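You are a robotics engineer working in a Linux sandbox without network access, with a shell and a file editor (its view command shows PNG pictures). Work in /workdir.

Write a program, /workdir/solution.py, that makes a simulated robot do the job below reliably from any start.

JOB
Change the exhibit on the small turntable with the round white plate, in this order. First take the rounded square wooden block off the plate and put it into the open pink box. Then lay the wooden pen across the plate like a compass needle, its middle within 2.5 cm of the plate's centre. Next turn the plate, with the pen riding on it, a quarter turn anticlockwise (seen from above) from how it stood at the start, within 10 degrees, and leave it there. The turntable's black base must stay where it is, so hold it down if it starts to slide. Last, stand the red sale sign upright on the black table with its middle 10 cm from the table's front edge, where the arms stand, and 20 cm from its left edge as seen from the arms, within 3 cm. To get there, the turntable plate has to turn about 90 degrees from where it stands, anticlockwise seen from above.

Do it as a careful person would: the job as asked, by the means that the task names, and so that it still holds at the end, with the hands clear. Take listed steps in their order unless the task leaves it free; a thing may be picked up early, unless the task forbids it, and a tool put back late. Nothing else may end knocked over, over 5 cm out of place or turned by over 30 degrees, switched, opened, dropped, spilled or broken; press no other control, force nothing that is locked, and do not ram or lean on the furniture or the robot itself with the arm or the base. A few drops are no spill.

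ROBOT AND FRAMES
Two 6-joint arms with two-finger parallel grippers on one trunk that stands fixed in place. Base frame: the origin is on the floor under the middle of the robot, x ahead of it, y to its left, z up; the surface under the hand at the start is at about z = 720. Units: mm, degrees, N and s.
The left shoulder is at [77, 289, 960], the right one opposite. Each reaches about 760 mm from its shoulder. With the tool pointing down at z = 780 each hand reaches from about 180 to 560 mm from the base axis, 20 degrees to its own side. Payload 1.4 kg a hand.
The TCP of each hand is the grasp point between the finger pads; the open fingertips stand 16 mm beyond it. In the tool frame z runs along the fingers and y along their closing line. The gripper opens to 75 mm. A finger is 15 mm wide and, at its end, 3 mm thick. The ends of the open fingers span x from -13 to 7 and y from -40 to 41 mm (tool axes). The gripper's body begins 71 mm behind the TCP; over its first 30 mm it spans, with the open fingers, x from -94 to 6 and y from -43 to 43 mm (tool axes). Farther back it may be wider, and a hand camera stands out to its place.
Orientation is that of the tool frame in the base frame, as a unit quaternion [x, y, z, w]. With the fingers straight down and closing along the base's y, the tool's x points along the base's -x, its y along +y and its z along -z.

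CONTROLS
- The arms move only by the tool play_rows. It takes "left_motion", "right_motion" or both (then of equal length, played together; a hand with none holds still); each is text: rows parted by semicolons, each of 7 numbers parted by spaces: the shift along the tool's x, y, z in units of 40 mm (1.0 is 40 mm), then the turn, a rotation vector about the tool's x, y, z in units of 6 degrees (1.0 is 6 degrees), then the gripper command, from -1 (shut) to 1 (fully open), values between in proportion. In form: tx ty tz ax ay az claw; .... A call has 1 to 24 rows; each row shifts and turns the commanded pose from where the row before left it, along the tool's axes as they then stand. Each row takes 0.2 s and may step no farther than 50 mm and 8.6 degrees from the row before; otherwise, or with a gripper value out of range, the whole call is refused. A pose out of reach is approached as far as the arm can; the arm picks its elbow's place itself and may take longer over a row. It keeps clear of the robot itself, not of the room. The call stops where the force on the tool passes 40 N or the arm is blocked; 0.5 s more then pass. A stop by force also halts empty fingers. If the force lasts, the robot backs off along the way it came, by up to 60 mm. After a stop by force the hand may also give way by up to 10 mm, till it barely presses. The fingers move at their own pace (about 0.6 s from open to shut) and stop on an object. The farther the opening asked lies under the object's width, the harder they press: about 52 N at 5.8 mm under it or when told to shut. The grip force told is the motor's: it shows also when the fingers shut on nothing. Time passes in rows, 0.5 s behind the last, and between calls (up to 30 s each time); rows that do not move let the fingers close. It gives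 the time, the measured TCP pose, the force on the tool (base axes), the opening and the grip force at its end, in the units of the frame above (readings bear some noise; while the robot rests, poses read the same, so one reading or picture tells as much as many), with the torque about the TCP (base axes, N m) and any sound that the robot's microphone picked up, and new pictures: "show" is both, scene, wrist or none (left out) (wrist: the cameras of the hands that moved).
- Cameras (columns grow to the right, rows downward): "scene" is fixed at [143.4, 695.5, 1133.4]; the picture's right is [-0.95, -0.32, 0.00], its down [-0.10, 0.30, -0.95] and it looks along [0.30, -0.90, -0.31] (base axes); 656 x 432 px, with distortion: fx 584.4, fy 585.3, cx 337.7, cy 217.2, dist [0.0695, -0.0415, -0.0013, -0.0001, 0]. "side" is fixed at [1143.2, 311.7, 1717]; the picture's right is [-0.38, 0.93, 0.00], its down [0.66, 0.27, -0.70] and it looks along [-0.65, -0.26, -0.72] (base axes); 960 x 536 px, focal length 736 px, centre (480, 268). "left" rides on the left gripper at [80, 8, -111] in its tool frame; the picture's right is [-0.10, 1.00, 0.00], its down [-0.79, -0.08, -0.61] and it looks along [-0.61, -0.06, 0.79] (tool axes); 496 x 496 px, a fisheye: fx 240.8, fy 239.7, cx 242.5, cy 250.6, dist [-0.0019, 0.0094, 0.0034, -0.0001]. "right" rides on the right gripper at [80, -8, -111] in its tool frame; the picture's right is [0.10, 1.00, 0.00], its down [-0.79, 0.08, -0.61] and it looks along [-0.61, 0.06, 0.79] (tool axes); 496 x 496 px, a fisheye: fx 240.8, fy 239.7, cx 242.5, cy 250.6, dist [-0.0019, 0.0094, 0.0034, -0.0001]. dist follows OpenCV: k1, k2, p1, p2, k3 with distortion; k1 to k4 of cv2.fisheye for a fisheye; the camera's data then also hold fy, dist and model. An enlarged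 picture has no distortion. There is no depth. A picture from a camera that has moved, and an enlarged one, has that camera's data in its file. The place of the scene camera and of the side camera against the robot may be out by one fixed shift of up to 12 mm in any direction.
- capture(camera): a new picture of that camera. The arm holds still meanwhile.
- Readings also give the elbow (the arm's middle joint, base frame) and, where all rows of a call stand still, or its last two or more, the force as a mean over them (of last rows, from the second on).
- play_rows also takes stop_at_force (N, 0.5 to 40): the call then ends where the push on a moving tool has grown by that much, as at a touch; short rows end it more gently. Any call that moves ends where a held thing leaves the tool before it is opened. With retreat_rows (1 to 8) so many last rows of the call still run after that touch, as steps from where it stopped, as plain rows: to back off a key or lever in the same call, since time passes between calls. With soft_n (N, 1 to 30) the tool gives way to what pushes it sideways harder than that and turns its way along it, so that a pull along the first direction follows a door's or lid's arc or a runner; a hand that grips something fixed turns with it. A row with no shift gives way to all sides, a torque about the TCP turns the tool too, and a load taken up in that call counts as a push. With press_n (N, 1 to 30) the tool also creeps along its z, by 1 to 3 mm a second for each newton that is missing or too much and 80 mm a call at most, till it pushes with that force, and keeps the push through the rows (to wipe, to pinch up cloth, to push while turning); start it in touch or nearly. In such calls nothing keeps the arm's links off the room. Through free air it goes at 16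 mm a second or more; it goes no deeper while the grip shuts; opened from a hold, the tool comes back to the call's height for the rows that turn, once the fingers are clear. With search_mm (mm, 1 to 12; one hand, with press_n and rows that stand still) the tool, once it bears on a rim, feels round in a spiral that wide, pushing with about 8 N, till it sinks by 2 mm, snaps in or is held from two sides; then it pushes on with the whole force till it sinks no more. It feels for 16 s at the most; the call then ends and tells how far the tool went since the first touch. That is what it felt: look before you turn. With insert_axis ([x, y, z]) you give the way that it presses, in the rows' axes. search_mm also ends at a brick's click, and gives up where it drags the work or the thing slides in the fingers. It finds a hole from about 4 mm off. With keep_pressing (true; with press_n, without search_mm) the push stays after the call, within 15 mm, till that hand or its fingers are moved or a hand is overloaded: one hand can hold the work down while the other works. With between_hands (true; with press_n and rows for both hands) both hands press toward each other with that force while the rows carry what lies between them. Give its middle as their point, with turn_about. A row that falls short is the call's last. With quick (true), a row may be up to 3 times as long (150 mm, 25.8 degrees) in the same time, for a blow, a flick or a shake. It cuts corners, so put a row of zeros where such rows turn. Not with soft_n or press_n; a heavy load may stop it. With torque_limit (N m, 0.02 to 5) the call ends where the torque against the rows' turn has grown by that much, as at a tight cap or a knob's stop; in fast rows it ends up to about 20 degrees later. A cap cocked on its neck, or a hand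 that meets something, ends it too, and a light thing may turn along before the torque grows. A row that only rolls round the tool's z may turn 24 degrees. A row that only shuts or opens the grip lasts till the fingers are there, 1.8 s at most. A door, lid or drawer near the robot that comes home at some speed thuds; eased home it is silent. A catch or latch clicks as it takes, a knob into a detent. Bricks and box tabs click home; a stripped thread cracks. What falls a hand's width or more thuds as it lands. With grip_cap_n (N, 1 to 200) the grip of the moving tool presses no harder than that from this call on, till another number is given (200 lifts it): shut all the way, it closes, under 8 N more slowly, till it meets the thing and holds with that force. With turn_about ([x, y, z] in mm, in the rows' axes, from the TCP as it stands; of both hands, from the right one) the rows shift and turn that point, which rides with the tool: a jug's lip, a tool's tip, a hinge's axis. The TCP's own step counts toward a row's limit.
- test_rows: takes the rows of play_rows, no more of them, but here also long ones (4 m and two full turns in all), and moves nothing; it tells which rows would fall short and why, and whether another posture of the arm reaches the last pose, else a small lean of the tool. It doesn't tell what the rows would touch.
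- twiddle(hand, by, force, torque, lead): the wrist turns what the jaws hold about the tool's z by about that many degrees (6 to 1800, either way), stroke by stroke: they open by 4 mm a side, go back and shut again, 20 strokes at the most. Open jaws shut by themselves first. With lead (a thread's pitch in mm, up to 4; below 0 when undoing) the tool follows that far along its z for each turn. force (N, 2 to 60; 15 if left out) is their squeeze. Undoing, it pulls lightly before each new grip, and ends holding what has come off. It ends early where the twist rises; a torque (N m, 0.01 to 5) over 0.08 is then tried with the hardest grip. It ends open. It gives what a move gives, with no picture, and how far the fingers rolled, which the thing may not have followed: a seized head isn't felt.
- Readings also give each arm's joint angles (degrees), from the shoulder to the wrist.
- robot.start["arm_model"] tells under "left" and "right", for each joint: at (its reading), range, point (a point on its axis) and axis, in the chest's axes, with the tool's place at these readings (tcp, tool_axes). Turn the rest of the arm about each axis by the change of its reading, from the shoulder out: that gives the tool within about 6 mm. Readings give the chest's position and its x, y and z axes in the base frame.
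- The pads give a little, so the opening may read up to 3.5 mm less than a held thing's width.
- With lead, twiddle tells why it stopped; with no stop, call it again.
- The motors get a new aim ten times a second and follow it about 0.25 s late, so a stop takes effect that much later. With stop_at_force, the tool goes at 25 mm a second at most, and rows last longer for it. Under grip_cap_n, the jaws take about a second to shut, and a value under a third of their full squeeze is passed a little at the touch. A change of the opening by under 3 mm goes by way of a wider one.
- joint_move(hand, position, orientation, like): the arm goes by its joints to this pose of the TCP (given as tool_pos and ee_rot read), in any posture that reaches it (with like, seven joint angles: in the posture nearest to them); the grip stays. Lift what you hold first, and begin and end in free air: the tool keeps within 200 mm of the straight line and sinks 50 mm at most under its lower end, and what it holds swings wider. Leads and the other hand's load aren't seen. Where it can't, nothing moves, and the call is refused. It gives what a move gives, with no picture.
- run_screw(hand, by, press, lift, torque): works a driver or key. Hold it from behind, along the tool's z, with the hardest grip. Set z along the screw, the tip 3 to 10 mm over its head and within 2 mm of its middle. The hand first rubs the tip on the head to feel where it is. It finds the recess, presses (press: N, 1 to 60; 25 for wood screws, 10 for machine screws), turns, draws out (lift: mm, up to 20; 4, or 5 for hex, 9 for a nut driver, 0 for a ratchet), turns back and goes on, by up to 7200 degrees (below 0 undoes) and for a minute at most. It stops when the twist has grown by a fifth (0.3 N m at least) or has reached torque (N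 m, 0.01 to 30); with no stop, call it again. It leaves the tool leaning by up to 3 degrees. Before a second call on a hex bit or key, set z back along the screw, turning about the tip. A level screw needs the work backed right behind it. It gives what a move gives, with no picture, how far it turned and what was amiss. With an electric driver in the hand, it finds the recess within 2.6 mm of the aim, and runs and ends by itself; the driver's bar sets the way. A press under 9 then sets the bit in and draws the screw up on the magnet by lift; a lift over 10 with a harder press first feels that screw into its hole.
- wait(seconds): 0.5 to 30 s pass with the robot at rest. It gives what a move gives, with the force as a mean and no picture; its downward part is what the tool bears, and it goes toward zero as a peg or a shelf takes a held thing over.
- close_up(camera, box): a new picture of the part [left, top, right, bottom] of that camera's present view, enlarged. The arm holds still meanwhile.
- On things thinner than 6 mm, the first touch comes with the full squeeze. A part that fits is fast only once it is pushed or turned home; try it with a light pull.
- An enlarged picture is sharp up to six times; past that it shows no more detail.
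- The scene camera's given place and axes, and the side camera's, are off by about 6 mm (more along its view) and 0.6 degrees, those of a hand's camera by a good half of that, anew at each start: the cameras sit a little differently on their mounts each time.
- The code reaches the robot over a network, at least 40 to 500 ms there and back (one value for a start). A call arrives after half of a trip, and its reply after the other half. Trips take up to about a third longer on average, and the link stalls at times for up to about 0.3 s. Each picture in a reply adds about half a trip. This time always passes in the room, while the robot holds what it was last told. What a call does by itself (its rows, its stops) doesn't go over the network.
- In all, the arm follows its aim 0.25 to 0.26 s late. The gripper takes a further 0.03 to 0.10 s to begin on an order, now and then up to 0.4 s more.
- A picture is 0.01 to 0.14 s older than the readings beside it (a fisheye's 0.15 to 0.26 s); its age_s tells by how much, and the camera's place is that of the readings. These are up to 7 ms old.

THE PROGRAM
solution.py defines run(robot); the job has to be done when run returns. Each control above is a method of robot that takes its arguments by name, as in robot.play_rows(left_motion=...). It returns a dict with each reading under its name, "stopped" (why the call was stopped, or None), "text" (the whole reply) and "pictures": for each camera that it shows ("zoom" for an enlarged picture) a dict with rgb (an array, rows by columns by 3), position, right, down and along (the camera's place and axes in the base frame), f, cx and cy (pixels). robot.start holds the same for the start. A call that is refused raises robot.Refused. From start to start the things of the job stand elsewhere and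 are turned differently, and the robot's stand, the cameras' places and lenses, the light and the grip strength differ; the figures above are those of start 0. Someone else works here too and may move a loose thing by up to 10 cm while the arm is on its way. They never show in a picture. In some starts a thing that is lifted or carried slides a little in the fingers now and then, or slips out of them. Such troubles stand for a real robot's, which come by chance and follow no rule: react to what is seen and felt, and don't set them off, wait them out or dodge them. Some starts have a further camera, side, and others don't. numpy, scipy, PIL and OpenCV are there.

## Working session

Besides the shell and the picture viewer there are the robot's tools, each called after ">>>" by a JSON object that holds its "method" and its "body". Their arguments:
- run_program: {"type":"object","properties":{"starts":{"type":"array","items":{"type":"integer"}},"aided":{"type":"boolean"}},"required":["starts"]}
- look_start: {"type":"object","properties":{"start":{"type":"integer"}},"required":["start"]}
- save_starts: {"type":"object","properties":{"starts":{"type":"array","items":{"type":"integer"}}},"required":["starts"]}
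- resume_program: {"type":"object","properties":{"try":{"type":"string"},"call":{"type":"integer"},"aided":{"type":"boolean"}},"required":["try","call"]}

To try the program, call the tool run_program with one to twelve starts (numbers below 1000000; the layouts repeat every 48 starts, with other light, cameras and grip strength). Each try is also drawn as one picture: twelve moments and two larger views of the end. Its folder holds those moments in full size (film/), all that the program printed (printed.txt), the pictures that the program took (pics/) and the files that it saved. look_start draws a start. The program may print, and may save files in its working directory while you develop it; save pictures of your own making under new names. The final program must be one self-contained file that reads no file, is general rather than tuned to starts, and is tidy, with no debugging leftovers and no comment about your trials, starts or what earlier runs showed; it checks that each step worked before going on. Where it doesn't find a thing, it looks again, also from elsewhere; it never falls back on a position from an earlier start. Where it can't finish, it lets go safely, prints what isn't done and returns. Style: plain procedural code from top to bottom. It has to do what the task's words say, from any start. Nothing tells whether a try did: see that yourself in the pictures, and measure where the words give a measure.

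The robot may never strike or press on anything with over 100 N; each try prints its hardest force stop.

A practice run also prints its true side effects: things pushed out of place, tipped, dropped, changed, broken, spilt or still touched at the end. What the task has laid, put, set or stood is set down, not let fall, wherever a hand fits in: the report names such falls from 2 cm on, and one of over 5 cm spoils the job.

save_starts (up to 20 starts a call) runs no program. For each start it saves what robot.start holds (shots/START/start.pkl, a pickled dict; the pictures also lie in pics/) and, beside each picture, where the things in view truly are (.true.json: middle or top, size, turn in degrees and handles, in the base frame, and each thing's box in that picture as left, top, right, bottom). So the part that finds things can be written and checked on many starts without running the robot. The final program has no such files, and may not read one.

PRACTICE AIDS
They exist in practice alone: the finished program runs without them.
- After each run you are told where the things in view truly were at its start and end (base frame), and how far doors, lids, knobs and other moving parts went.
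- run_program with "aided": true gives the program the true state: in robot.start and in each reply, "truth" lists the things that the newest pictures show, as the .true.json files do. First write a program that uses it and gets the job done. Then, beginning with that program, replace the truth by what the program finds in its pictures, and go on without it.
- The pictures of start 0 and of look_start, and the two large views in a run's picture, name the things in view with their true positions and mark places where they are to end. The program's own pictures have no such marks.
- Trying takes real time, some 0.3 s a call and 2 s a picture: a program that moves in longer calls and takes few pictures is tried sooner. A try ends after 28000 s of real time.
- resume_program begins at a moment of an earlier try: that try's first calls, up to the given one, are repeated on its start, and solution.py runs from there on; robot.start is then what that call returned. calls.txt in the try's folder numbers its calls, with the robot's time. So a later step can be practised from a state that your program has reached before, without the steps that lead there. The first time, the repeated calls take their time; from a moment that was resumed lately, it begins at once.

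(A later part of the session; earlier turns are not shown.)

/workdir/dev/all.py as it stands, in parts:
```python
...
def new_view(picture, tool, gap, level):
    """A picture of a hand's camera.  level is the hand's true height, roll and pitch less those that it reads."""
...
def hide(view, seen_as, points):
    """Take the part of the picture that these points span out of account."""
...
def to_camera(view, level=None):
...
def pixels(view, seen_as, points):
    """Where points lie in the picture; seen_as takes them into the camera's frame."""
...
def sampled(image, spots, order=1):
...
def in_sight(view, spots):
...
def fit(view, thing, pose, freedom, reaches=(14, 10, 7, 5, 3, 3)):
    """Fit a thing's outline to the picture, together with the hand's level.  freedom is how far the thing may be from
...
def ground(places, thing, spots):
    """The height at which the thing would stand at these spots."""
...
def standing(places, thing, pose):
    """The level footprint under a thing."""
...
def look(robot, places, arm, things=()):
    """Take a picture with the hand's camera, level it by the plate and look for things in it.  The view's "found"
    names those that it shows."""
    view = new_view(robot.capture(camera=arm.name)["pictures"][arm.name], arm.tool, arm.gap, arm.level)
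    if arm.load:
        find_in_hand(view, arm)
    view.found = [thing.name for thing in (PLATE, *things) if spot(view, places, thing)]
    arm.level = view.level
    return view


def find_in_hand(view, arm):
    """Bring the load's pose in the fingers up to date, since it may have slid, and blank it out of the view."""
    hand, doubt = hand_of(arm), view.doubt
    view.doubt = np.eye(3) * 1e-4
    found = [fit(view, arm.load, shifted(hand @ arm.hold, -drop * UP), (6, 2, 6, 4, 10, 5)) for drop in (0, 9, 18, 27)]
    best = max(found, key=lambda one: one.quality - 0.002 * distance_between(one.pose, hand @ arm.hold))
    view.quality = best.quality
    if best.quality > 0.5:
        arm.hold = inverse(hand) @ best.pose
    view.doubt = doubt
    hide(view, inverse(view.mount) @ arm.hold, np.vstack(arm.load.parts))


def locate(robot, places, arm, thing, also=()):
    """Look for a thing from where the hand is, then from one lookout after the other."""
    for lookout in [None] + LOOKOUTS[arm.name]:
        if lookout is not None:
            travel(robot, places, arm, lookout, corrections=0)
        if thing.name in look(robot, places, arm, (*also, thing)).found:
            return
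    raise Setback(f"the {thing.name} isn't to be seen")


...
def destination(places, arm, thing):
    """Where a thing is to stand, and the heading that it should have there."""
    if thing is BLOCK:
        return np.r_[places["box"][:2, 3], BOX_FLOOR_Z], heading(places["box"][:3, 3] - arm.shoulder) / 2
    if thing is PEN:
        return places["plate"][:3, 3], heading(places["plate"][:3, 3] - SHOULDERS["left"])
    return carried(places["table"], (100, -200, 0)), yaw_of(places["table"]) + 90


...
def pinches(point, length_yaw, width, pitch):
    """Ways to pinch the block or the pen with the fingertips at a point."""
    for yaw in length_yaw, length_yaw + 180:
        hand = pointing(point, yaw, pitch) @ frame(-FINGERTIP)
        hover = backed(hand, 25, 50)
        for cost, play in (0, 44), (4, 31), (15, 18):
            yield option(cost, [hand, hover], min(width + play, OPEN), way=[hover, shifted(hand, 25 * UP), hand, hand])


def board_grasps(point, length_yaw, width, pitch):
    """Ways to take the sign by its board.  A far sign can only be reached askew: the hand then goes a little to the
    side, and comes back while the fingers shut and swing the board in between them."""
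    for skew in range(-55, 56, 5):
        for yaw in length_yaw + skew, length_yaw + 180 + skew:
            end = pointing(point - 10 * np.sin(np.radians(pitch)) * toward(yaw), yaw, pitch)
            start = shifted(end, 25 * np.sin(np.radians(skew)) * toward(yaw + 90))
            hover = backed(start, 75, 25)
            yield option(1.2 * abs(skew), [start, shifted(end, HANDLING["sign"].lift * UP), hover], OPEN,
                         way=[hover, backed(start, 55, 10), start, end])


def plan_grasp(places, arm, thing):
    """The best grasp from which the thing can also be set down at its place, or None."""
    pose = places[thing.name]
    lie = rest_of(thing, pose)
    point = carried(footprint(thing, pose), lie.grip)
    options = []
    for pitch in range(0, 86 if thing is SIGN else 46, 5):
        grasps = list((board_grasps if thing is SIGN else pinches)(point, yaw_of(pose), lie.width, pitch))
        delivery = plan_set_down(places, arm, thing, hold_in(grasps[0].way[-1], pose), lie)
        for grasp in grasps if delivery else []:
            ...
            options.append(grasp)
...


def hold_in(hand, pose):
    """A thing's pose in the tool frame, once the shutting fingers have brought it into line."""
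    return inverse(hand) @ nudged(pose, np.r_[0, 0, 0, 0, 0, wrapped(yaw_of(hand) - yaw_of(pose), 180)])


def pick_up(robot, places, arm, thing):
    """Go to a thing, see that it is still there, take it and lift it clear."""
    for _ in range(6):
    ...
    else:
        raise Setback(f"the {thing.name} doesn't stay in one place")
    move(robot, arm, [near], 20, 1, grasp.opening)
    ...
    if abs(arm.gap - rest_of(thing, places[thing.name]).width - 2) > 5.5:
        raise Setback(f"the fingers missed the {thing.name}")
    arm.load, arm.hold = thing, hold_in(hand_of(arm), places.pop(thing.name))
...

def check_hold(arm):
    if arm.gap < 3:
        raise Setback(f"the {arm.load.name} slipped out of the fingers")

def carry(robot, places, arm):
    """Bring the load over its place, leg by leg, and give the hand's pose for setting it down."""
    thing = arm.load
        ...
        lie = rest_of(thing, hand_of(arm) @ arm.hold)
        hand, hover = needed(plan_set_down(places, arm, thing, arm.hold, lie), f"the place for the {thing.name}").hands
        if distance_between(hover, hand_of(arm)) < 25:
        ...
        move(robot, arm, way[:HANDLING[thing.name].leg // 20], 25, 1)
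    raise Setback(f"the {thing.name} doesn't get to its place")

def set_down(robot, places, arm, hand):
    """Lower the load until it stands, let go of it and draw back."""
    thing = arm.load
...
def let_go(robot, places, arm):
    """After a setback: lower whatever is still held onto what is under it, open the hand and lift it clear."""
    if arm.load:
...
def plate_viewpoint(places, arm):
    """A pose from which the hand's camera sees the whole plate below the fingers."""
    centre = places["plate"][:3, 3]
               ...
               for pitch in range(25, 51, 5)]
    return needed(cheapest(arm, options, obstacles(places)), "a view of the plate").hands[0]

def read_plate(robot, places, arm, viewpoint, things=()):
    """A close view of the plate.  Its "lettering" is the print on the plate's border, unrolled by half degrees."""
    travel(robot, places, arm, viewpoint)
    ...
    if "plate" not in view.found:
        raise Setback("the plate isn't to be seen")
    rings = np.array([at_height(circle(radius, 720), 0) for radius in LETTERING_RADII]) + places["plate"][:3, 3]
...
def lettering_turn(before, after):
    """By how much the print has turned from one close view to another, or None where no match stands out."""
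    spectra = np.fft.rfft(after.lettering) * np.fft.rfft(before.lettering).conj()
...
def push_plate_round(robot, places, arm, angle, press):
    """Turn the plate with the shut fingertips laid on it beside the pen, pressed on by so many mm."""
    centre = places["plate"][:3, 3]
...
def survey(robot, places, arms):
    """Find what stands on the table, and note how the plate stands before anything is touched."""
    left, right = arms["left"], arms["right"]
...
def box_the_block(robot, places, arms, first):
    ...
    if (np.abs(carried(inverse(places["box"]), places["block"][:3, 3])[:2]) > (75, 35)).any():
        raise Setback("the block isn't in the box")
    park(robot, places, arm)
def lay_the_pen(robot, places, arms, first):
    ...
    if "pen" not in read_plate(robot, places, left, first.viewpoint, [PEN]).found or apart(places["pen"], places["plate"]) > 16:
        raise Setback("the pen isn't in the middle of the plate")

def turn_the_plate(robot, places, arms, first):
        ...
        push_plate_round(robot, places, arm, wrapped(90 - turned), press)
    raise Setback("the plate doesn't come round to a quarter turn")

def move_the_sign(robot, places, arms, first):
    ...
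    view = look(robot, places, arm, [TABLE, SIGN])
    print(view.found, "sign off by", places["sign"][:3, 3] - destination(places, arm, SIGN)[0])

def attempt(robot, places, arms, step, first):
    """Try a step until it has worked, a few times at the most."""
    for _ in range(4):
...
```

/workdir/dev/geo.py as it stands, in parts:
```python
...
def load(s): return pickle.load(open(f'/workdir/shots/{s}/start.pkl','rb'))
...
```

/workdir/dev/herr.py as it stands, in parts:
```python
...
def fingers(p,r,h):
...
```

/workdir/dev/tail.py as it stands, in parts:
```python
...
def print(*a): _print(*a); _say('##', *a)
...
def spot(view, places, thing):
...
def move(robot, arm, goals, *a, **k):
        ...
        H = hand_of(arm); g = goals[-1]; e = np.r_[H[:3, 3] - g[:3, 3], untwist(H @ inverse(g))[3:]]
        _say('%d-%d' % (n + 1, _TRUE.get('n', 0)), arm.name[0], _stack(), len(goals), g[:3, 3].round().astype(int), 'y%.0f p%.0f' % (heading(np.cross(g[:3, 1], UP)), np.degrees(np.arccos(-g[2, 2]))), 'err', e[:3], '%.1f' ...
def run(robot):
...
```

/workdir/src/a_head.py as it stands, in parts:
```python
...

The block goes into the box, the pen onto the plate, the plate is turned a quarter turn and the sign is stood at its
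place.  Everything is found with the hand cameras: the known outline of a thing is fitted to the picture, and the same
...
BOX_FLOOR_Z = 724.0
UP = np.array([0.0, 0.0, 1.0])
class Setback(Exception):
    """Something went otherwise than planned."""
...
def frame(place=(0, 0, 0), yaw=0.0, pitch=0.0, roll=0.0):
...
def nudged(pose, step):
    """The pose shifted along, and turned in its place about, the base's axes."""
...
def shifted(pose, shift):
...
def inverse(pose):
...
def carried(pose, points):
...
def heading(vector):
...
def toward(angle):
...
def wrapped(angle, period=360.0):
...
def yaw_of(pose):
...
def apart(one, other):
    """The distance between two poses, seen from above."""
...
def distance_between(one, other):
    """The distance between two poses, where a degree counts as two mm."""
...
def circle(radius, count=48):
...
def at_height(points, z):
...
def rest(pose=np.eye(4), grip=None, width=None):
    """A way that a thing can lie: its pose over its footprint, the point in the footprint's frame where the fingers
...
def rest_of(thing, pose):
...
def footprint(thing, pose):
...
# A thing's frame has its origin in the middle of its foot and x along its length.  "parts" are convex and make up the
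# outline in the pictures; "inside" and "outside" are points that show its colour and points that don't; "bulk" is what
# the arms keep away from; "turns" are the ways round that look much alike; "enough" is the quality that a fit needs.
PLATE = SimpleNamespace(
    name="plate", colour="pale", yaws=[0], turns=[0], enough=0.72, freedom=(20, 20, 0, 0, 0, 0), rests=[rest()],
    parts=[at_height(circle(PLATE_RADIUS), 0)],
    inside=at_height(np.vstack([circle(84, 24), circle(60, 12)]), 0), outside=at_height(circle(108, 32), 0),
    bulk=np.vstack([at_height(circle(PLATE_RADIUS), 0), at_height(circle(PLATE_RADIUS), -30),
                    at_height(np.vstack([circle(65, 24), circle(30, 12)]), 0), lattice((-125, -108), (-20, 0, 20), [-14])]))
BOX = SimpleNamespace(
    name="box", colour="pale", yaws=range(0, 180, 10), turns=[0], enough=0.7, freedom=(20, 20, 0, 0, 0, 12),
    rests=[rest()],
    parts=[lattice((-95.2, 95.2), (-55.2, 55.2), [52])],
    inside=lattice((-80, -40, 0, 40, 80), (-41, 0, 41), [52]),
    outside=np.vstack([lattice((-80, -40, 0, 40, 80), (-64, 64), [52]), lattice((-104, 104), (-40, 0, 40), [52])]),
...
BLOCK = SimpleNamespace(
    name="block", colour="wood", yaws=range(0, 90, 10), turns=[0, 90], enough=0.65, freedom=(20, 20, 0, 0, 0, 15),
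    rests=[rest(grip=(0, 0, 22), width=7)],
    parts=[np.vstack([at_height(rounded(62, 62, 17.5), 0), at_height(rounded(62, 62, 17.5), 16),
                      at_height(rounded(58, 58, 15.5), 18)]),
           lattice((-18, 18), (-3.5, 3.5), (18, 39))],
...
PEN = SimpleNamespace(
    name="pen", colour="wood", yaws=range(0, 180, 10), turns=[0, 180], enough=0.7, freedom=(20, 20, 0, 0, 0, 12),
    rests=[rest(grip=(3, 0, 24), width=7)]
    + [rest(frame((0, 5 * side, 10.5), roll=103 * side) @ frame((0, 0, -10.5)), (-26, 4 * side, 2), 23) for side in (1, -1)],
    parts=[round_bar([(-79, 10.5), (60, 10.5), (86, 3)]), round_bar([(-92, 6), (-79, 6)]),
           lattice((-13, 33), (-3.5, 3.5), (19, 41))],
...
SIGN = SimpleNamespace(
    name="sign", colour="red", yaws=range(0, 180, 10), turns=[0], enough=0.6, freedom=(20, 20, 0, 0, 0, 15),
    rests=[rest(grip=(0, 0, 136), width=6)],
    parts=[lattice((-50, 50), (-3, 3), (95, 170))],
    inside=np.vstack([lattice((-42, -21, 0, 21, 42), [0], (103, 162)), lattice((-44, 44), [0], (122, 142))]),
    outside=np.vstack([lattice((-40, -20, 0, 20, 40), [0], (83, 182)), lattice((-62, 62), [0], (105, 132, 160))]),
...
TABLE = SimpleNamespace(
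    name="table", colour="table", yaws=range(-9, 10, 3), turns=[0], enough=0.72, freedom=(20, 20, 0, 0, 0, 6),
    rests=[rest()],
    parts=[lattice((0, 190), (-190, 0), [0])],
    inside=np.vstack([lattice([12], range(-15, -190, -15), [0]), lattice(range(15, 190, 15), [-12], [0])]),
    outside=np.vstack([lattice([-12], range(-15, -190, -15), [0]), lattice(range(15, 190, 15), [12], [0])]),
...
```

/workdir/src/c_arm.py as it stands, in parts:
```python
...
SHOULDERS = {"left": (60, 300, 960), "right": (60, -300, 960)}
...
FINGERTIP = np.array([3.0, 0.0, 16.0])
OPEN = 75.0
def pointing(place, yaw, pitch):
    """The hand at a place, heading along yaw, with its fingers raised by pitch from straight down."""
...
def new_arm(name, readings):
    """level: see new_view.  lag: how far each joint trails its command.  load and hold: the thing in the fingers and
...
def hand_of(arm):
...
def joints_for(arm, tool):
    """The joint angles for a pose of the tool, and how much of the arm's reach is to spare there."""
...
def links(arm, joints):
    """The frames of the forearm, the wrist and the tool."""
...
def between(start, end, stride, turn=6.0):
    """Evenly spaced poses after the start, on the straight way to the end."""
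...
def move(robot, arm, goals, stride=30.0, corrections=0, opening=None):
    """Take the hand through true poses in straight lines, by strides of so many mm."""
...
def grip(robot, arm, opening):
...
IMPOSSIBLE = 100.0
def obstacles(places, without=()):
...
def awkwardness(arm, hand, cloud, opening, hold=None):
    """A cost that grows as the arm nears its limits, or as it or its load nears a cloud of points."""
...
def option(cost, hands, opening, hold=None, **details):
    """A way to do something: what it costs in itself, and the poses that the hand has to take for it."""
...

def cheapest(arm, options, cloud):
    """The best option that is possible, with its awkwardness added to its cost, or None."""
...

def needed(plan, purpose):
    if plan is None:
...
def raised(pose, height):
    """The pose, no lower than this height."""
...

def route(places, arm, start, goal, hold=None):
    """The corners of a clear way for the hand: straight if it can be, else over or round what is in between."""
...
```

View /workdir/start0/pics/000_side.png

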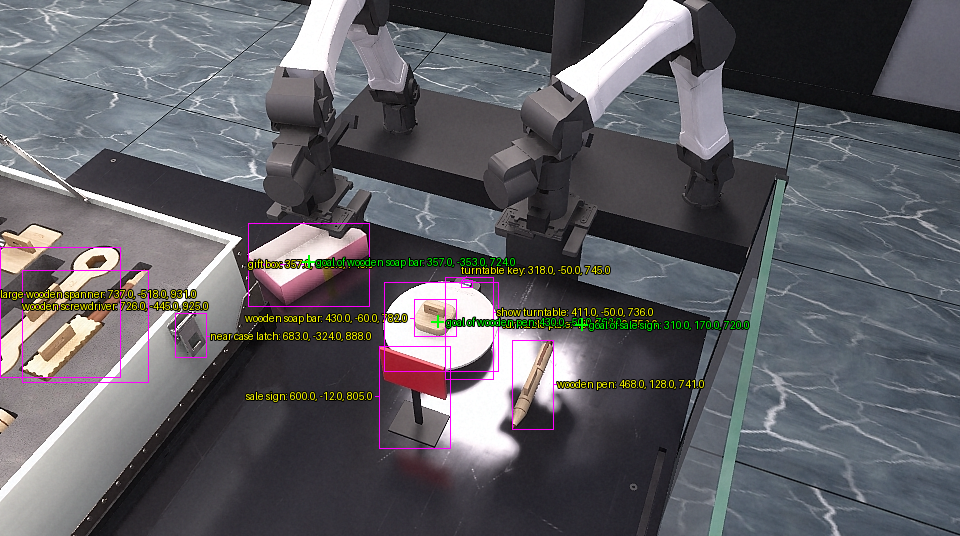

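```bash
cd /workdir; cp -r src dev/src_v1; python - <<'EOF'
import re
p='src/c_arm.py'; s=open(p).read()
old=s[s.index('def cheapest('):s.index('def needed(')]
new='''def cheapest(arm, options, cloud, limit=IMPOSSIBLE):
    """The best option that is possible, with its awkwardness added to its cost, or None."""
    best = None
    for candidate in sorted(options, key=lambda one: one.cost):
        bound, worst = min(limit, best.cost - candidate.cost if best else np.inf), 0.0
        for hand in candidate.hands:
            if worst < bound:
                worst = max(worst, awkwardness(arm, hand, cloud, candidate.opening, candidate.hold))
        if worst < bound:
            candidate.cost += worst
            best = candidate
    return best


'''
s=s.replace(old,new)
old=s[s.index('def route('):]
new='''def swing(arm, start, goal):
    """Poses on the way that turns all joints evenly."""
    return [links(arm, joints)[2] for joints in np.linspace(joints_for(arm, start)[0], joints_for(arm, goal)[0], 7)]


def along(start, corners):
    return [pose for one, other in zip([start] + corners, corners) for pose in between(one, other, 20, 10)]


def route(places, arm, start, goal):
    """The corners of a clear way for the hand: straight if it can be, else over or round what is in between.  A load
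    is kept low where it can be."""
    climb = 0.8 if arm.load else 0.12
    ways = [(0, [goal])]
    for rise in 0, 30, 60, 100, 140, 180:
        ends = [raised(pose, min(start[2, 3], goal[2, 3]) + rise) for pose in (start, goal)]
        ways += [(1 + climb * rise, ends + [goal]), (10 + climb * rise, swing(arm, *ends) + [goal])]
    straight = between(start, goal, 2, 2)
    ways += [(distance / 10 + 3 * climb * rise, [shifted(straight[len(straight) // 2], distance * toward(angle) + rise * UP), goal])
             for distance in (30, 60, 100, 140) for angle in range(0, 360, 45) for rise in (0, 30, 70)]
    for leeway in 12, 30, 60:
        options = [option(cost, [hand for hand in along(start, corners) if distance_between(hand, start) > leeway],
                          max(arm.gap, arm.opening), arm.hold, corners=corners) for cost, corners in ways]
        way = cheapest(arm, options, obstacles(places), IMPOSSIBLE + leeway - 10)
        if way:
            return way.corners
    raise Setback(f"the {arm.name} arm has no clear way")


def travel(robot, places, arm, goal, corrections=0):
    move(robot, arm, route(places, arm, hand_of(arm), goal), 25 if arm.load else 35, corrections)
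    if distance_between(hand_of(arm), goal) > 40:
        raise Setback(f"the {arm.name} arm doesn't get where it is sent")
'''
s=s.replace(old,new)
open(p,'w').write(s)

p='src/a_head.py'; s=open(p).read()
s=s.replace('rests=[rest(grip=(0, 0, 22), width=7)]','rests=[rest(grip=(0, 0, 24.5), width=7)]').replace('rest(grip=(3, 0, 24), width=7)','rest(grip=(3, 0, 26), width=7)')
open(p,'w').write(s)
EOF
cat > src/d_job.py <<'EOF'


# ---------------------------------------------------------------- looking for things

PARKED = {"left": pointing((320, 310, 980), 0, 15), "right": pointing((320, -310, 980), 0, 15)}
LOOKOUTS = {
    "left": [pointing((355, 200, 980), 0, 3), pointing((380, 150, 990), 0, 50), pointing((340, 90, 985), -20, 8),
             pointing((420, 230, 985), -25, 30), pointing((330, 270, 980), 10, 3), pointing((430, 40, 990), -10, 55)],
    "right": [pointing((340, -260, 950), 0, 8), pointing((380, -370, 980), 0, 12), pointing((350, -140, 960), 25, 12),
              pointing((420, -250, 985), -10, 30), pointing((290, -340, 950), -20, 3)],
}


def look(robot, places, arm, things=()):
    """Take a picture with the hand's camera, level it by the plate and look for things in it.  The view's "found"
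    names those that it shows."""
    view = new_view(robot.capture(camera=arm.name)["pictures"][arm.name], arm.tool, arm.gap, arm.level)
    if arm.load:
        find_in_hand(view, arm)
    view.found = [thing.name for thing in (PLATE, *things) if spot(view, places, thing)]
    arm.level = view.level
    return view


def find_in_hand(view, arm):
    """Bring the load's pose in the fingers up to date, since it may have slid, and blank it out of the view."""
    hand, doubt = hand_of(arm), view.doubt
    view.doubt = np.eye(3) * 1e-4
    found = [fit(view, arm.load, shifted(hand @ arm.hold, -drop * UP), (6, 2, 6, 4, 10, 5)) for drop in (0, 9, 18, 27)]
    best = max(found, key=lambda one: one.quality - 0.002 * distance_between(one.pose, hand @ arm.hold))
    view.quality = best.quality
    if best.quality > 0.6:
        arm.hold = inverse(hand) @ best.pose
    view.doubt = doubt
    hide(view, inverse(view.mount) @ arm.hold, np.vstack(arm.load.parts))


def locate(robot, places, arm, thing, also=()):
    """Look for a thing from where the hand is, then from one lookout after the other."""
    for lookout in [None] + LOOKOUTS[arm.name]:
        if lookout is not None:
            travel(robot, places, arm, lookout)
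        if thing.name in look(robot, places, arm, (*also, thing)).found:
            return
    raise Setback(f"the {thing.name} isn't to be seen")


def park(robot, places, arm):
    if distance_between(hand_of(arm), PARKED[arm.name]) > 30:
        travel(robot, places, arm, PARKED[arm.name])


def take_over(robot, places, arms, name):
    """The arm of that name, once the other one is out of its way."""
    park(robot, places, arms["left" if name == "right" else "right"])
    return arms[name]


def find(robot, places, arms, thing, first):
    """Look for a thing with one arm and, failing that, with the other."""
    try:
        locate(robot, places, take_over(robot, places, arms, first), thing)
    except Setback:
        locate(robot, places, take_over(robot, places, arms, "left" if first == "right" else "right"), thing)


# ---------------------------------------------------------------- taking things and setting them down

# arm: the usual one.  pitch: the hand's best pitch; with the block it leans back far enough to stay over the box.
# lift and rise: how high the thing is lifted, and brought over its place.  leg: how far the hand goes between looks.
HANDLING = {"block": SimpleNamespace(arm="right", pitch=35, lift=35, rise=75, leg=600),
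            "pen": SimpleNamespace(arm="left", pitch=25, lift=40, rise=30, leg=600),
            "sign": SimpleNamespace(arm="left", pitch=15, lift=22, rise=22, leg=130)}


def destination(places, arm, thing):
    """Where a thing is to stand, and the heading that it should have there."""
    if thing is BLOCK:
        return np.r_[places["box"][:2, 3], BOX_FLOOR_Z], heading(places["box"][:3, 3] - arm.shoulder) / 2
    if thing is PEN:
        return places["plate"][:3, 3], heading(places["plate"][:3, 3] - SHOULDERS["left"])
    return carried(places["table"], (100, -200, 0)), yaw_of(places["table"]) + 90


def plan_set_down(places, arm, thing, hold, lie, chosen=None):
    """The hand's best pose for standing a thing at its place, and the pose above it.  It keeps close to an earlier
    choice."""
    place, best_yaw = destination(places, arm, thing)
    options = []
    for turn in range(-180, 180, 5):
        hand = frame(place, best_yaw + turn) @ lie.pose @ inverse(hold)
        cost = abs(wrapped(turn, 180)) / 2 if chosen is None else abs(wrapped(turn - chosen.turn)) * 4
        options.append(option(cost, [hand, shifted(hand, HANDLING[thing.name].rise * UP)], 45, turn=turn))
    return cheapest(arm, options, obstacles(places, without=[thing.name, "box"]))


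def backed(hand, back, rise):
    return shifted(hand, rise * UP - back * hand[:3, 2])


def pinches(point, length_yaw, width, pitch):
    """Ways to pinch the block or the pen with the fingertips at a point."""
    for yaw in length_yaw, length_yaw + 180:
        hand = pointing(point, yaw, pitch) @ frame(-FINGERTIP)
        hover = backed(hand, 25, 50)
        for cost, room in (0, 44), (4, 31), (15, 18):
            yield option(cost, [hand, hover], min(width + room, OPEN), way=[hover, shifted(hand, 25 * UP), hand, hand],
                         shove=np.zeros(3))


def board_grasps(point, length_yaw, width, pitch):
    """Ways to take the sign by its board.  A far sign can only be reached askew: the hand then goes a little to the
    side, and comes back while the fingers shut and swing the board in between them, which shoves it forward."""
    for skew in range(-55, 56, 5):
        for yaw in length_yaw + skew, length_yaw + 180 + skew:
            end = pointing(point - 10 * np.sin(np.radians(pitch)) * toward(yaw), yaw, pitch)
            start = shifted(end, 25 * np.sin(np.radians(skew)) * toward(yaw + 90))
            hover = backed(start, 75, 25)
            yield option(1.2 * abs(skew), [start, shifted(end, HANDLING["sign"].lift * UP), hover], OPEN,
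                         way=[hover, backed(start, 55, 10), start, end],
                         shove=55 * (1 - np.cos(np.radians(skew))) * toward(yaw))


def hold_in(hand, pose):
    """A thing's pose in the tool frame, once the shutting fingers have brought it into line."""
    turn = wrapped(heading(hand[:3, 1]) - 90 - yaw_of(pose), 180)
    return inverse(hand) @ nudged(pose, np.r_[0, 0, 0, 0, 0, turn])


def plan_grasp(places, arm, thing):
    """The best grasp from which the thing can also be set down at its place, or None."""
    pose = places[thing.name]
    lie = rest_of(thing, pose)
    point = carried(footprint(thing, pose), lie.grip)
    options = []
    for pitch in range(0, 86 if thing is SIGN else 46, 5):
        grasps = list((board_grasps if thing is SIGN else pinches)(point, yaw_of(pose), lie.width, pitch))
        delivery = plan_set_down(places, arm, thing, hold_in(grasps[0].way[-1], pose), lie)
        for grasp in grasps if delivery else []:
            grasp.cost += 0.6 * abs(pitch - HANDLING[thing.name].pitch) + delivery.cost
            grasp.cost += min(distance_between(grasp.way[0], hand_of(arm)) / 8, 8)
            options.append(grasp)
    return cheapest(arm, options, obstacles(places, without=[thing.name]))


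def best_arm(places, arms, thing):
    """The name of the arm that takes a thing to its place with most ease."""
    plans = {name: plan_grasp(places, arm, thing) for name, arm in arms.items()}
    costs = {name: plan.cost + (0 if name == HANDLING[thing.name].arm else 40 if thing is not SIGN else 300)
             for name, plan in plans.items() if plan}
    if not costs:
        raise Setback(f"neither arm has a clear way to the {thing.name}")
    return min(costs, key=costs.get)


def advance(robot, places, arm, goal, leg):
    """Go one leg of the way to a goal."""
    way = along(hand_of(arm), route(places, arm, hand_of(arm), goal))
    gone = np.cumsum([np.linalg.norm(one[:3, 3] - other[:3, 3]) for one, other in zip([hand_of(arm)] + way, way)])
    way = way if gone[-1] < 1.25 * leg else way[:np.searchsorted(gone, leg) + 1]
    move(robot, arm, way, 25, 1)
    if distance_between(hand_of(arm), way[-1]) > 40:
        raise Setback(f"the {arm.name} arm doesn't get where it is sent")


def pick_up(robot, places, arm, thing):
    """Go to a thing, see that it is still there, take it and lift it clear."""
    if arm.opening < OPEN:
        grip(robot, arm, OPEN)
    for _ in range(10):
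        grasp = needed(plan_grasp(places, arm, thing), f"the {thing.name}")
        hover, near, start, end = grasp.way
        if distance_between(hover, hand_of(arm)) < 30:
            break
        advance(robot, places, arm, hover, HANDLING[thing.name].leg)
        if thing.name not in look(robot, places, arm, [thing]).found and distance_between(hover, hand_of(arm)) < 45:
            locate(robot, places, arm, thing)
    else:
        raise Setback(f"the {thing.name} doesn't stay in one place")
    move(robot, arm, [near], 20, 1, grasp.opening)
    move(robot, arm, [start], 10)
    if thing is SIGN:
        move(robot, arm, [end], 2, opening=6)
    grip(robot, arm, 0)
    if abs(arm.gap - rest_of(thing, places[thing.name]).width - 2) > 5.5:
        raise Setback(f"the fingers missed the {thing.name}")
    arm.load, arm.hold = thing, hold_in(hand_of(arm), shifted(places.pop(thing.name), grasp.shove))
    move(robot, arm, [shifted(hand_of(arm), HANDLING[thing.name].lift * UP)], 10, 1)


def check_hold(arm):
    if arm.gap < 3:
        raise Setback(f"the {arm.load.name} slipped out of the fingers")


def carry(robot, places, arm):
    """Bring the load over its place, leg by leg, and give the hand's pose for setting it down."""
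    thing, plan = arm.load, None
    for _ in range(14):
        check_hold(arm)
        view = look(robot, places, arm, [BOX] if thing is BLOCK else [])
        lie = rest_of(thing, hand_of(arm) @ arm.hold)
        plan = needed(plan_set_down(places, arm, thing, arm.hold, lie, plan), f"the place for the {thing.name}")
        hand, hover = plan.hands
        if distance_between(hover, hand_of(arm)) > 25:
            advance(robot, places, arm, hover, HANDLING[thing.name].leg)
        elif thing is BLOCK and "box" not in view.found:
            locate(robot, places, arm, BOX)
        else:
            return hand
    raise Setback(f"the {thing.name} doesn't get to its place")


def set_down(robot, places, arm, hand):
    """Lower the load until it stands, let go of it and draw back."""
    thing = arm.load
    move(robot, arm, [shifted(hand, 12 * UP)], 15, 1)
    move(robot, arm, [shifted(hand, -3 * UP)], 6)
    check_hold(arm)
    places[thing.name] = hand @ arm.hold
    arm.load = arm.hold = None
    grip(robot, arm, OPEN if thing is SIGN else min(arm.gap + 30, OPEN))
    move(robot, arm, [backed(hand_of(arm), 10, 70)], 15)


def transfer(robot, places, arms, thing):
    """Find a thing and take it to its place.  Gives the arm that did it."""
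    find(robot, places, arms, thing, HANDLING[thing.name].arm)
    arm = take_over(robot, places, arms, best_arm(places, arms, thing))
    pick_up(robot, places, arm, thing)
    set_down(robot, places, arm, carry(robot, places, arm))
    return arm


def let_go(robot, places, arm):
    """After a setback: lower whatever is still held onto what is under it, open the hand and lift it clear."""
    if arm.load:
        thing, pose = arm.load, hand_of(arm) @ arm.hold
        fall = max(0, carried(pose, thing.bulk)[:, 2].min() - ground(places, thing, pose[:3, 3]))
        places[thing.name] = standing(places, thing, pose)
        arm.load = arm.hold = None
        if arm.gap > 3:
            with suppress(Setback):
                move(robot, arm, [shifted(hand_of(arm), -fall * UP)], 8)
    if hand_of(arm)[2, 3] < 930:
        with suppress(Setback):
            grip(robot, arm, OPEN if hand_of(arm)[2, 3] > 830 else np.clip(arm.gap + 30, arm.opening, OPEN))
            move(robot, arm, [backed(hand_of(arm), 10, 70)], 15)


# ---------------------------------------------------------------- the plate

LETTERING_RADII = np.arange(66, 90, 0.5)


def plate_viewpoint(places, arm):
    """A pose from which the hand's camera sees the whole plate below the fingers."""
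    centre = places["plate"][:3, 3]
    options = [option(pitch, [pointing(centre, heading(centre - arm.shoulder), pitch) @ frame((-55, 0, -120))], OPEN)
               for pitch in range(25, 51, 5)]
    return needed(cheapest(arm, options, obstacles(places)), "a view of the plate").hands[0]


def read_plate(robot, places, arm, viewpoint, things=()):
    """A close view of the plate.  Its "lettering" is the print on the plate's border, unrolled by half degrees."""
    travel(robot, places, arm, viewpoint, 1)
    view = look(robot, places, arm, things)
    if "plate" not in view.found:
        raise Setback("the plate isn't to be seen")
    rings = np.array([at_height(circle(radius, 720), 0) for radius in LETTERING_RADII]) + places["plate"][:3, 3]
    border = np.clip(pixels(view, to_camera(view), rings[-1]), 0, np.array(view.free.shape[::-1]) - 1)
    box = [int(value) for value in (*border.min(axis=0), *border.max(axis=0))]
    close = new_view(robot.close_up(camera=arm.name, box=box)["pictures"]["zoom"], arm.tool, arm.gap, view.level)
    spots = pixels(close, to_camera(close), rings)
    grey = gaussian_filter(sampled(close.colours["grey"], spots), 1, mode=("nearest", "wrap"))
    paper = grey_closing(grey, size=(11, 9), mode=("nearest", "wrap"))
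    covered = (sampled(close.colours["wood"], spots) > 0.5) | ~in_sight(close, spots)
    ink = np.minimum(1 - grey / paper, 0.15) * ~grey_dilation(covered, size=(9, 9), mode=("nearest", "wrap"))
    view.lettering = ink - gaussian_filter(ink, (0, 8), mode="wrap")
    return view


def lettering_turn(before, after):
    """By how much the print has turned from one close view to another, or None where no match stands out."""
    spectra = np.fft.rfft(after) * np.fft.rfft(before).conj()
    match = np.fft.irfft(spectra.sum(axis=0))
    best = np.argmax(match)
    rival = np.roll(match, -best)[10:-10].max()
    return wrapped(best / 2) if match[best] > 1.4 * rival else None


def inspect_exhibit(robot, places, arms, plate):
    """See that the pen lies in the middle of the plate, and bring the plate's turn and its base's slide up to date.
    The turn is read from the print or, where that can't be made out, from the pen."""
    view = read_plate(robot, places, take_over(robot, places, arms, "left"), plate.viewpoint, [PEN])
    pen_yaw = yaw_of(places["pen"]) if "pen" in view.found else None
    by_print = lettering_turn(plate.lettering, view.lettering)
    if by_print is not None:
        plate.turned = by_print
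    elif pen_yaw is not None and plate.pen_yaw is not None:
        plate.turned += wrapped(pen_yaw - plate.pen_yaw - plate.pushed, 180) + plate.pushed
    plate.pen_yaw, plate.pushed, plate.slid = pen_yaw, 0.0, apart(places["plate"], plate.home)
    plate.pen_off = np.inf if pen_yaw is None else apart(places["pen"], places["plate"])
    print("inspect", by_print, round(plate.turned, 1), "slid %.1f" % plate.slid, "pen off %.1f" % plate.pen_off)


def push_plate_round(robot, places, arm, angle, press):
    """Turn the plate with the shut fingertips laid on it beside the pen, pressed on by so many mm."""
    centre = places["plate"][:3, 3]
    inward = heading(arm.shoulder - centre)

    def tips_at(bearing, pitch, height=0.0):
        return pointing(centre + 70 * toward(bearing) + height * UP, inward + 180, pitch) @ frame(-FINGERTIP)

    options = []
    for offset in range(-170, 181, 10):
        first = inward + offset - angle
        if abs(np.sin(np.radians(first - yaw_of(places["pen"])))) > 0.6:
            options += [option(abs(offset) / 5 + pitch / 5, [tips_at(first + angle * k / 3, pitch, 5) for k in range(4)],
                               0, first=first, pitch=pitch) for pitch in (20, 30, 40)]
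    stroke = needed(cheapest(arm, options, obstacles(places, without=["plate", "pen"])), "the plate")
    grip(robot, arm, 0)
    travel(robot, places, arm, tips_at(stroke.first, stroke.pitch, 60))
    move(robot, arm, [tips_at(stroke.first, stroke.pitch, 6)], 12, 1)
    touched = heading(carried(hand_of(arm), FINGERTIP) - centre)
    move(robot, arm, [shifted(hand_of(arm), -(6 + press) * UP)], 4)
    for _ in range(3):
        tips = carried(hand_of(arm), FINGERTIP) - centre
        left = wrapped(touched + angle - heading(tips))
        if abs(left) > 1.5:
            bearings = np.linspace(0, left, int(abs(left) / 6) + 2)[1:] + heading(tips)
            move(robot, arm, [tips_at(bearing, stroke.pitch, tips[2]) for bearing in bearings])
    move(robot, arm, [shifted(hand_of(arm), (press + 70) * UP)], 8)


# ---------------------------------------------------------------- the steps

def survey(robot, places, arms, plate):
    """Find what stands on the table, and note how the plate stands before anything is touched."""
    left, right = arms["left"], arms["right"]
    travel(robot, places, right, LOOKOUTS["right"][0])
    look(robot, places, right, [BOX])
    park(robot, places, right)
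    for lookout in LOOKOUTS["left"][:2]:
        travel(robot, places, left, lookout)
        look(robot, places, left, [thing for thing in (TABLE, PEN, SIGN) if thing.name not in places])
    for thing in PLATE, SIGN, TABLE:
        if thing.name not in places:
            find(robot, places, arms, thing, "left")
    plate.viewpoint = plate_viewpoint(places, take_over(robot, places, arms, "left"))
    plate.lettering = read_plate(robot, places, left, plate.viewpoint, [BLOCK]).lettering
    plate.home = places["plate"]


def box_the_block(robot, places, arms, plate):
    if "box" not in places:
        find(robot, places, arms, BOX, "right")
    arm = transfer(robot, places, arms, BLOCK)
    locate(robot, places, arm, BLOCK, also=[BOX])
    if (np.abs(carried(inverse(places["box"]), places["block"][:3, 3])[:2]) > (75, 35)).any():
        raise Setback("the block isn't in the box")


def lay_the_pen(robot, places, arms, plate):
    plate.pen_yaw = None
    transfer(robot, places, arms, PEN)
    inspect_exhibit(robot, places, arms, plate)
    if plate.pen_off > 14:
        raise Setback("the pen isn't in the middle of the plate")


def turn_the_plate(robot, places, arms, plate, tolerance=4):
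    """Turn the plate stroke by stroke.  The fingertips press harder where they slip or where the base begins to slide,
    which holds it down."""
    press = 7.0
    for _ in range(8):
        before, slid = plate.turned, plate.slid
        pushed = plate.pushed
        inspect_exhibit(robot, places, arms, plate)
        if plate.pen_off > 20:
            lay_the_pen(robot, places, arms, plate)
        if abs(plate.turned - 90) < tolerance:
            return
        if pushed and (wrapped(plate.turned - before) / pushed < 0.4 or plate.slid > slid + 5):
            press = min(press + 4, 19)
        plate.pushed = wrapped(90 - plate.turned)
        push_plate_round(robot, places, arms["left"], plate.pushed, press)
    raise Setback("the plate doesn't come round to a quarter turn")


def stand_the_sign(robot, places, arms, plate):
    transfer(robot, places, arms, SIGN)
    arm = take_over(robot, places, arms, "left")
    travel(robot, places, arm, pointing(destination(places, arm, SIGN)[0] + (70, 20, 270), 0, 3))
    locate(robot, places, arm, SIGN, also=[TABLE])
    place, yaw = destination(places, arm, SIGN)
    print("sign off by", places["sign"][:3, 3] - place, wrapped(yaw_of(places["sign"]) - yaw, 180))
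    if apart(places["sign"], frame(place)) > 14:
        raise Setback("the sign isn't at its place")


def check_the_exhibit(robot, places, arms, plate):
    turn_the_plate(robot, places, arms, plate, tolerance=8)


def clear_hands(robot, places, arms):
    for arm in sorted(arms.values(), key=lambda one: -distance_between(hand_of(one), PARKED[one.name])):
        let_go(robot, places, arm)
        with suppress(Setback):
            park(robot, places, arm)


def attempt(robot, places, arms, plate, step):
    """Try a step until it has worked, a few times at the most."""
    for _ in range(5):
        try:
            step(robot, places, arms, plate)
            return True
        except (Setback, robot.Refused) as setback:
            print("setback:", setback)
            clear_hands(robot, places, arms)
    return False


def run(robot):
    arms = {name: new_arm(name, robot.start) for name in SHOULDERS}
    places = {}
    plate = SimpleNamespace(turned=0.0, pushed=0.0, slid=0.0, pen_yaw=None)
    steps = [survey, box_the_block, lay_the_pen, turn_the_plate, stand_the_sign, check_the_exhibit]
    while steps and attempt(robot, places, arms, plate, steps[0]):
        steps.pop(0)
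    clear_hands(robot, places, arms)
    print("not done: " + ", ".join(step.__name__.replace("_", " ") for step in steps) if steps else "done")
EOF
sed -i "s/np.arccos(-g\[2, 2\])/np.arccos(np.clip(-g[2, 2], -1, 1))/" dev/tail.py
cat dev/geo.py | head -60; cat shots/0/pics/000_side.true.json | python -c "
import json,sys
for t in json.load(sys.stdin)[:40]: print({k:v for k,v in t.items() if k in('name','centre','size','yaw','top')})" 2>&1 | head -40
```

```text
import numpy as np, cv2, pickle, json, glob
from scipy.spatial.transform import Rotation as Rot
def axes(p): return np.array([p['right'],p['down'],p['along']],float).T
def project(p,P,R=None,c=None):
    R=axes(p) if R is None else R; c=np.array(p['position'],float) if c is None else c
    q=(np.atleast_2d(P)-c)@R
    fy=p.get('fy',p['f']); m=p.get('model')
    if m=='fisheye':
        r=np.hypot(q[:,0],q[:,1])+1e-9; th=np.arctan2(r,q[:,2]); k=p['dist']
        d=th*(1+k[0]*th**2+k[1]*th**4+k[2]*th**6+k[3]*th**8)
        x,y=q[:,0]*d/r,q[:,1]*d/r
    else:
        x,y=q[:,0]/q[:,2],q[:,1]/q[:,2]
        if 'dist' in p and p['dist'] is not None:
            k1,k2,p1,p2,k3=p['dist']; r2=np.minimum(x*x+y*y,1.0); g=1+k1*r2+k2*r2**2+k3*r2**3
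            x,y=x*g+2*p1*x*y+p2*(r2+2*x*x),y*g+p1*(r2+2*y*y)+2*p2*x*y
    return np.c_[p['f']*x+p['cx'],fy*y+p['cy']]
def load(s): return pickle.load(open(f'/workdir/shots/{s}/start.pkl','rb'))
def loadpic(f):
    p=json.load(open(f[:-4]+'.json')); p['rgb']=cv2.imread(f)[:,:,::-1].copy(); return p
def truth(s):
    T={}
    for f in glob.glob(f'/workdir/shots/{s}/pics/*.true.json'):
        for t in json.load(open(f))['things']:
            T.setdefault(t['name']+('#top' if 'top' in t else ''),t)
    return T
def draw(im,p,P,col,k=1,**kw):
    uv=project(p,P,**kw); uv=(uv+0.5)*k-0.5
    cv2.polylines(im,[np.round(uv*16).astype(np.int32)],False,col,1,cv2.LINE_AA,4)
def seg(a,b,n=30): return np.linspace(a,b,n)
def circ(c,r,n=60):
    a=np.linspace(0,2*np.pi,n); return np.c_[c[0]+r*np.cos(a),c[1]+r*np.sin(a),np.full(n,c[2])]
def rect(c,l,w,yaw,z):
    a=np.radians(yaw); u=np.array([np.cos(a),np.sin(a),0]); v=np.array([-u[1],u[0],0]); c=np.array([c[0],c[1],z])
    K=[c+u*l/2*i+v*w/2*j for i,j in((1,1),(1,-1),(-1,-1),(-1,1),(1,1))]
    return np.vstack([seg(K[i],K[i+1],10) for i in range(4)])
def ray(p,uv,R=None):
    R=axes(p) if R is None else R
    uv=np.atleast_2d(np.array(uv,float)); x=(uv[:,0]-p['cx'])/p['f']; y=(uv[:,1]-p['cy'])/p.get('fy',p['f'])
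    if p.get('model')=='fisheye':
        d=np.hypot(x,y)+1e-12; th=d.copy(); k=p['dist']
        for _ in range(8): th=d/(1+k[0]*th**2+k[1]*th**4+k[2]*th**6+k[3]*th**8)
        q=np.c_[x/d*np.sin(th),y/d*np.sin(th),np.cos(th)]
    else:
        if 'dist' in p:
            k1,k2,p1,p2,k3=p['dist']; x0,y0=x.copy(),y.copy()
            for _ in range(8):
                r2=x*x+y*y; g=1+k1*r2+k2*r2**2+k3*r2**3
                x,y=(x0-2*p1*x*y-p2*(r2+2*x*x))/g,(y0-p1*(r2+2*y*y)-2*p2*x*y)/g
        q=np.c_[x,y,np.ones_like(x)]
    return q@R.T
def hit(p,uv,axis,val,R=None,c=None):
    c=np.array(p['position'],float) if c is None else c
    d=ray(p,uv,R); return c+d*((val-c[axis])/d[:,axis])[:,None]
Traceback (most recent call last):
  File "<string>", line 3, in <module>
    for t in json.load(sys.stdin)[:40]: print({k:v for k,v in t.items() if k in('name','centre','size','yaw','top')})
             ~~~~~~~~~~~~~~~~~~~~^^^^^
KeyError: slice(None, 40, None)
```

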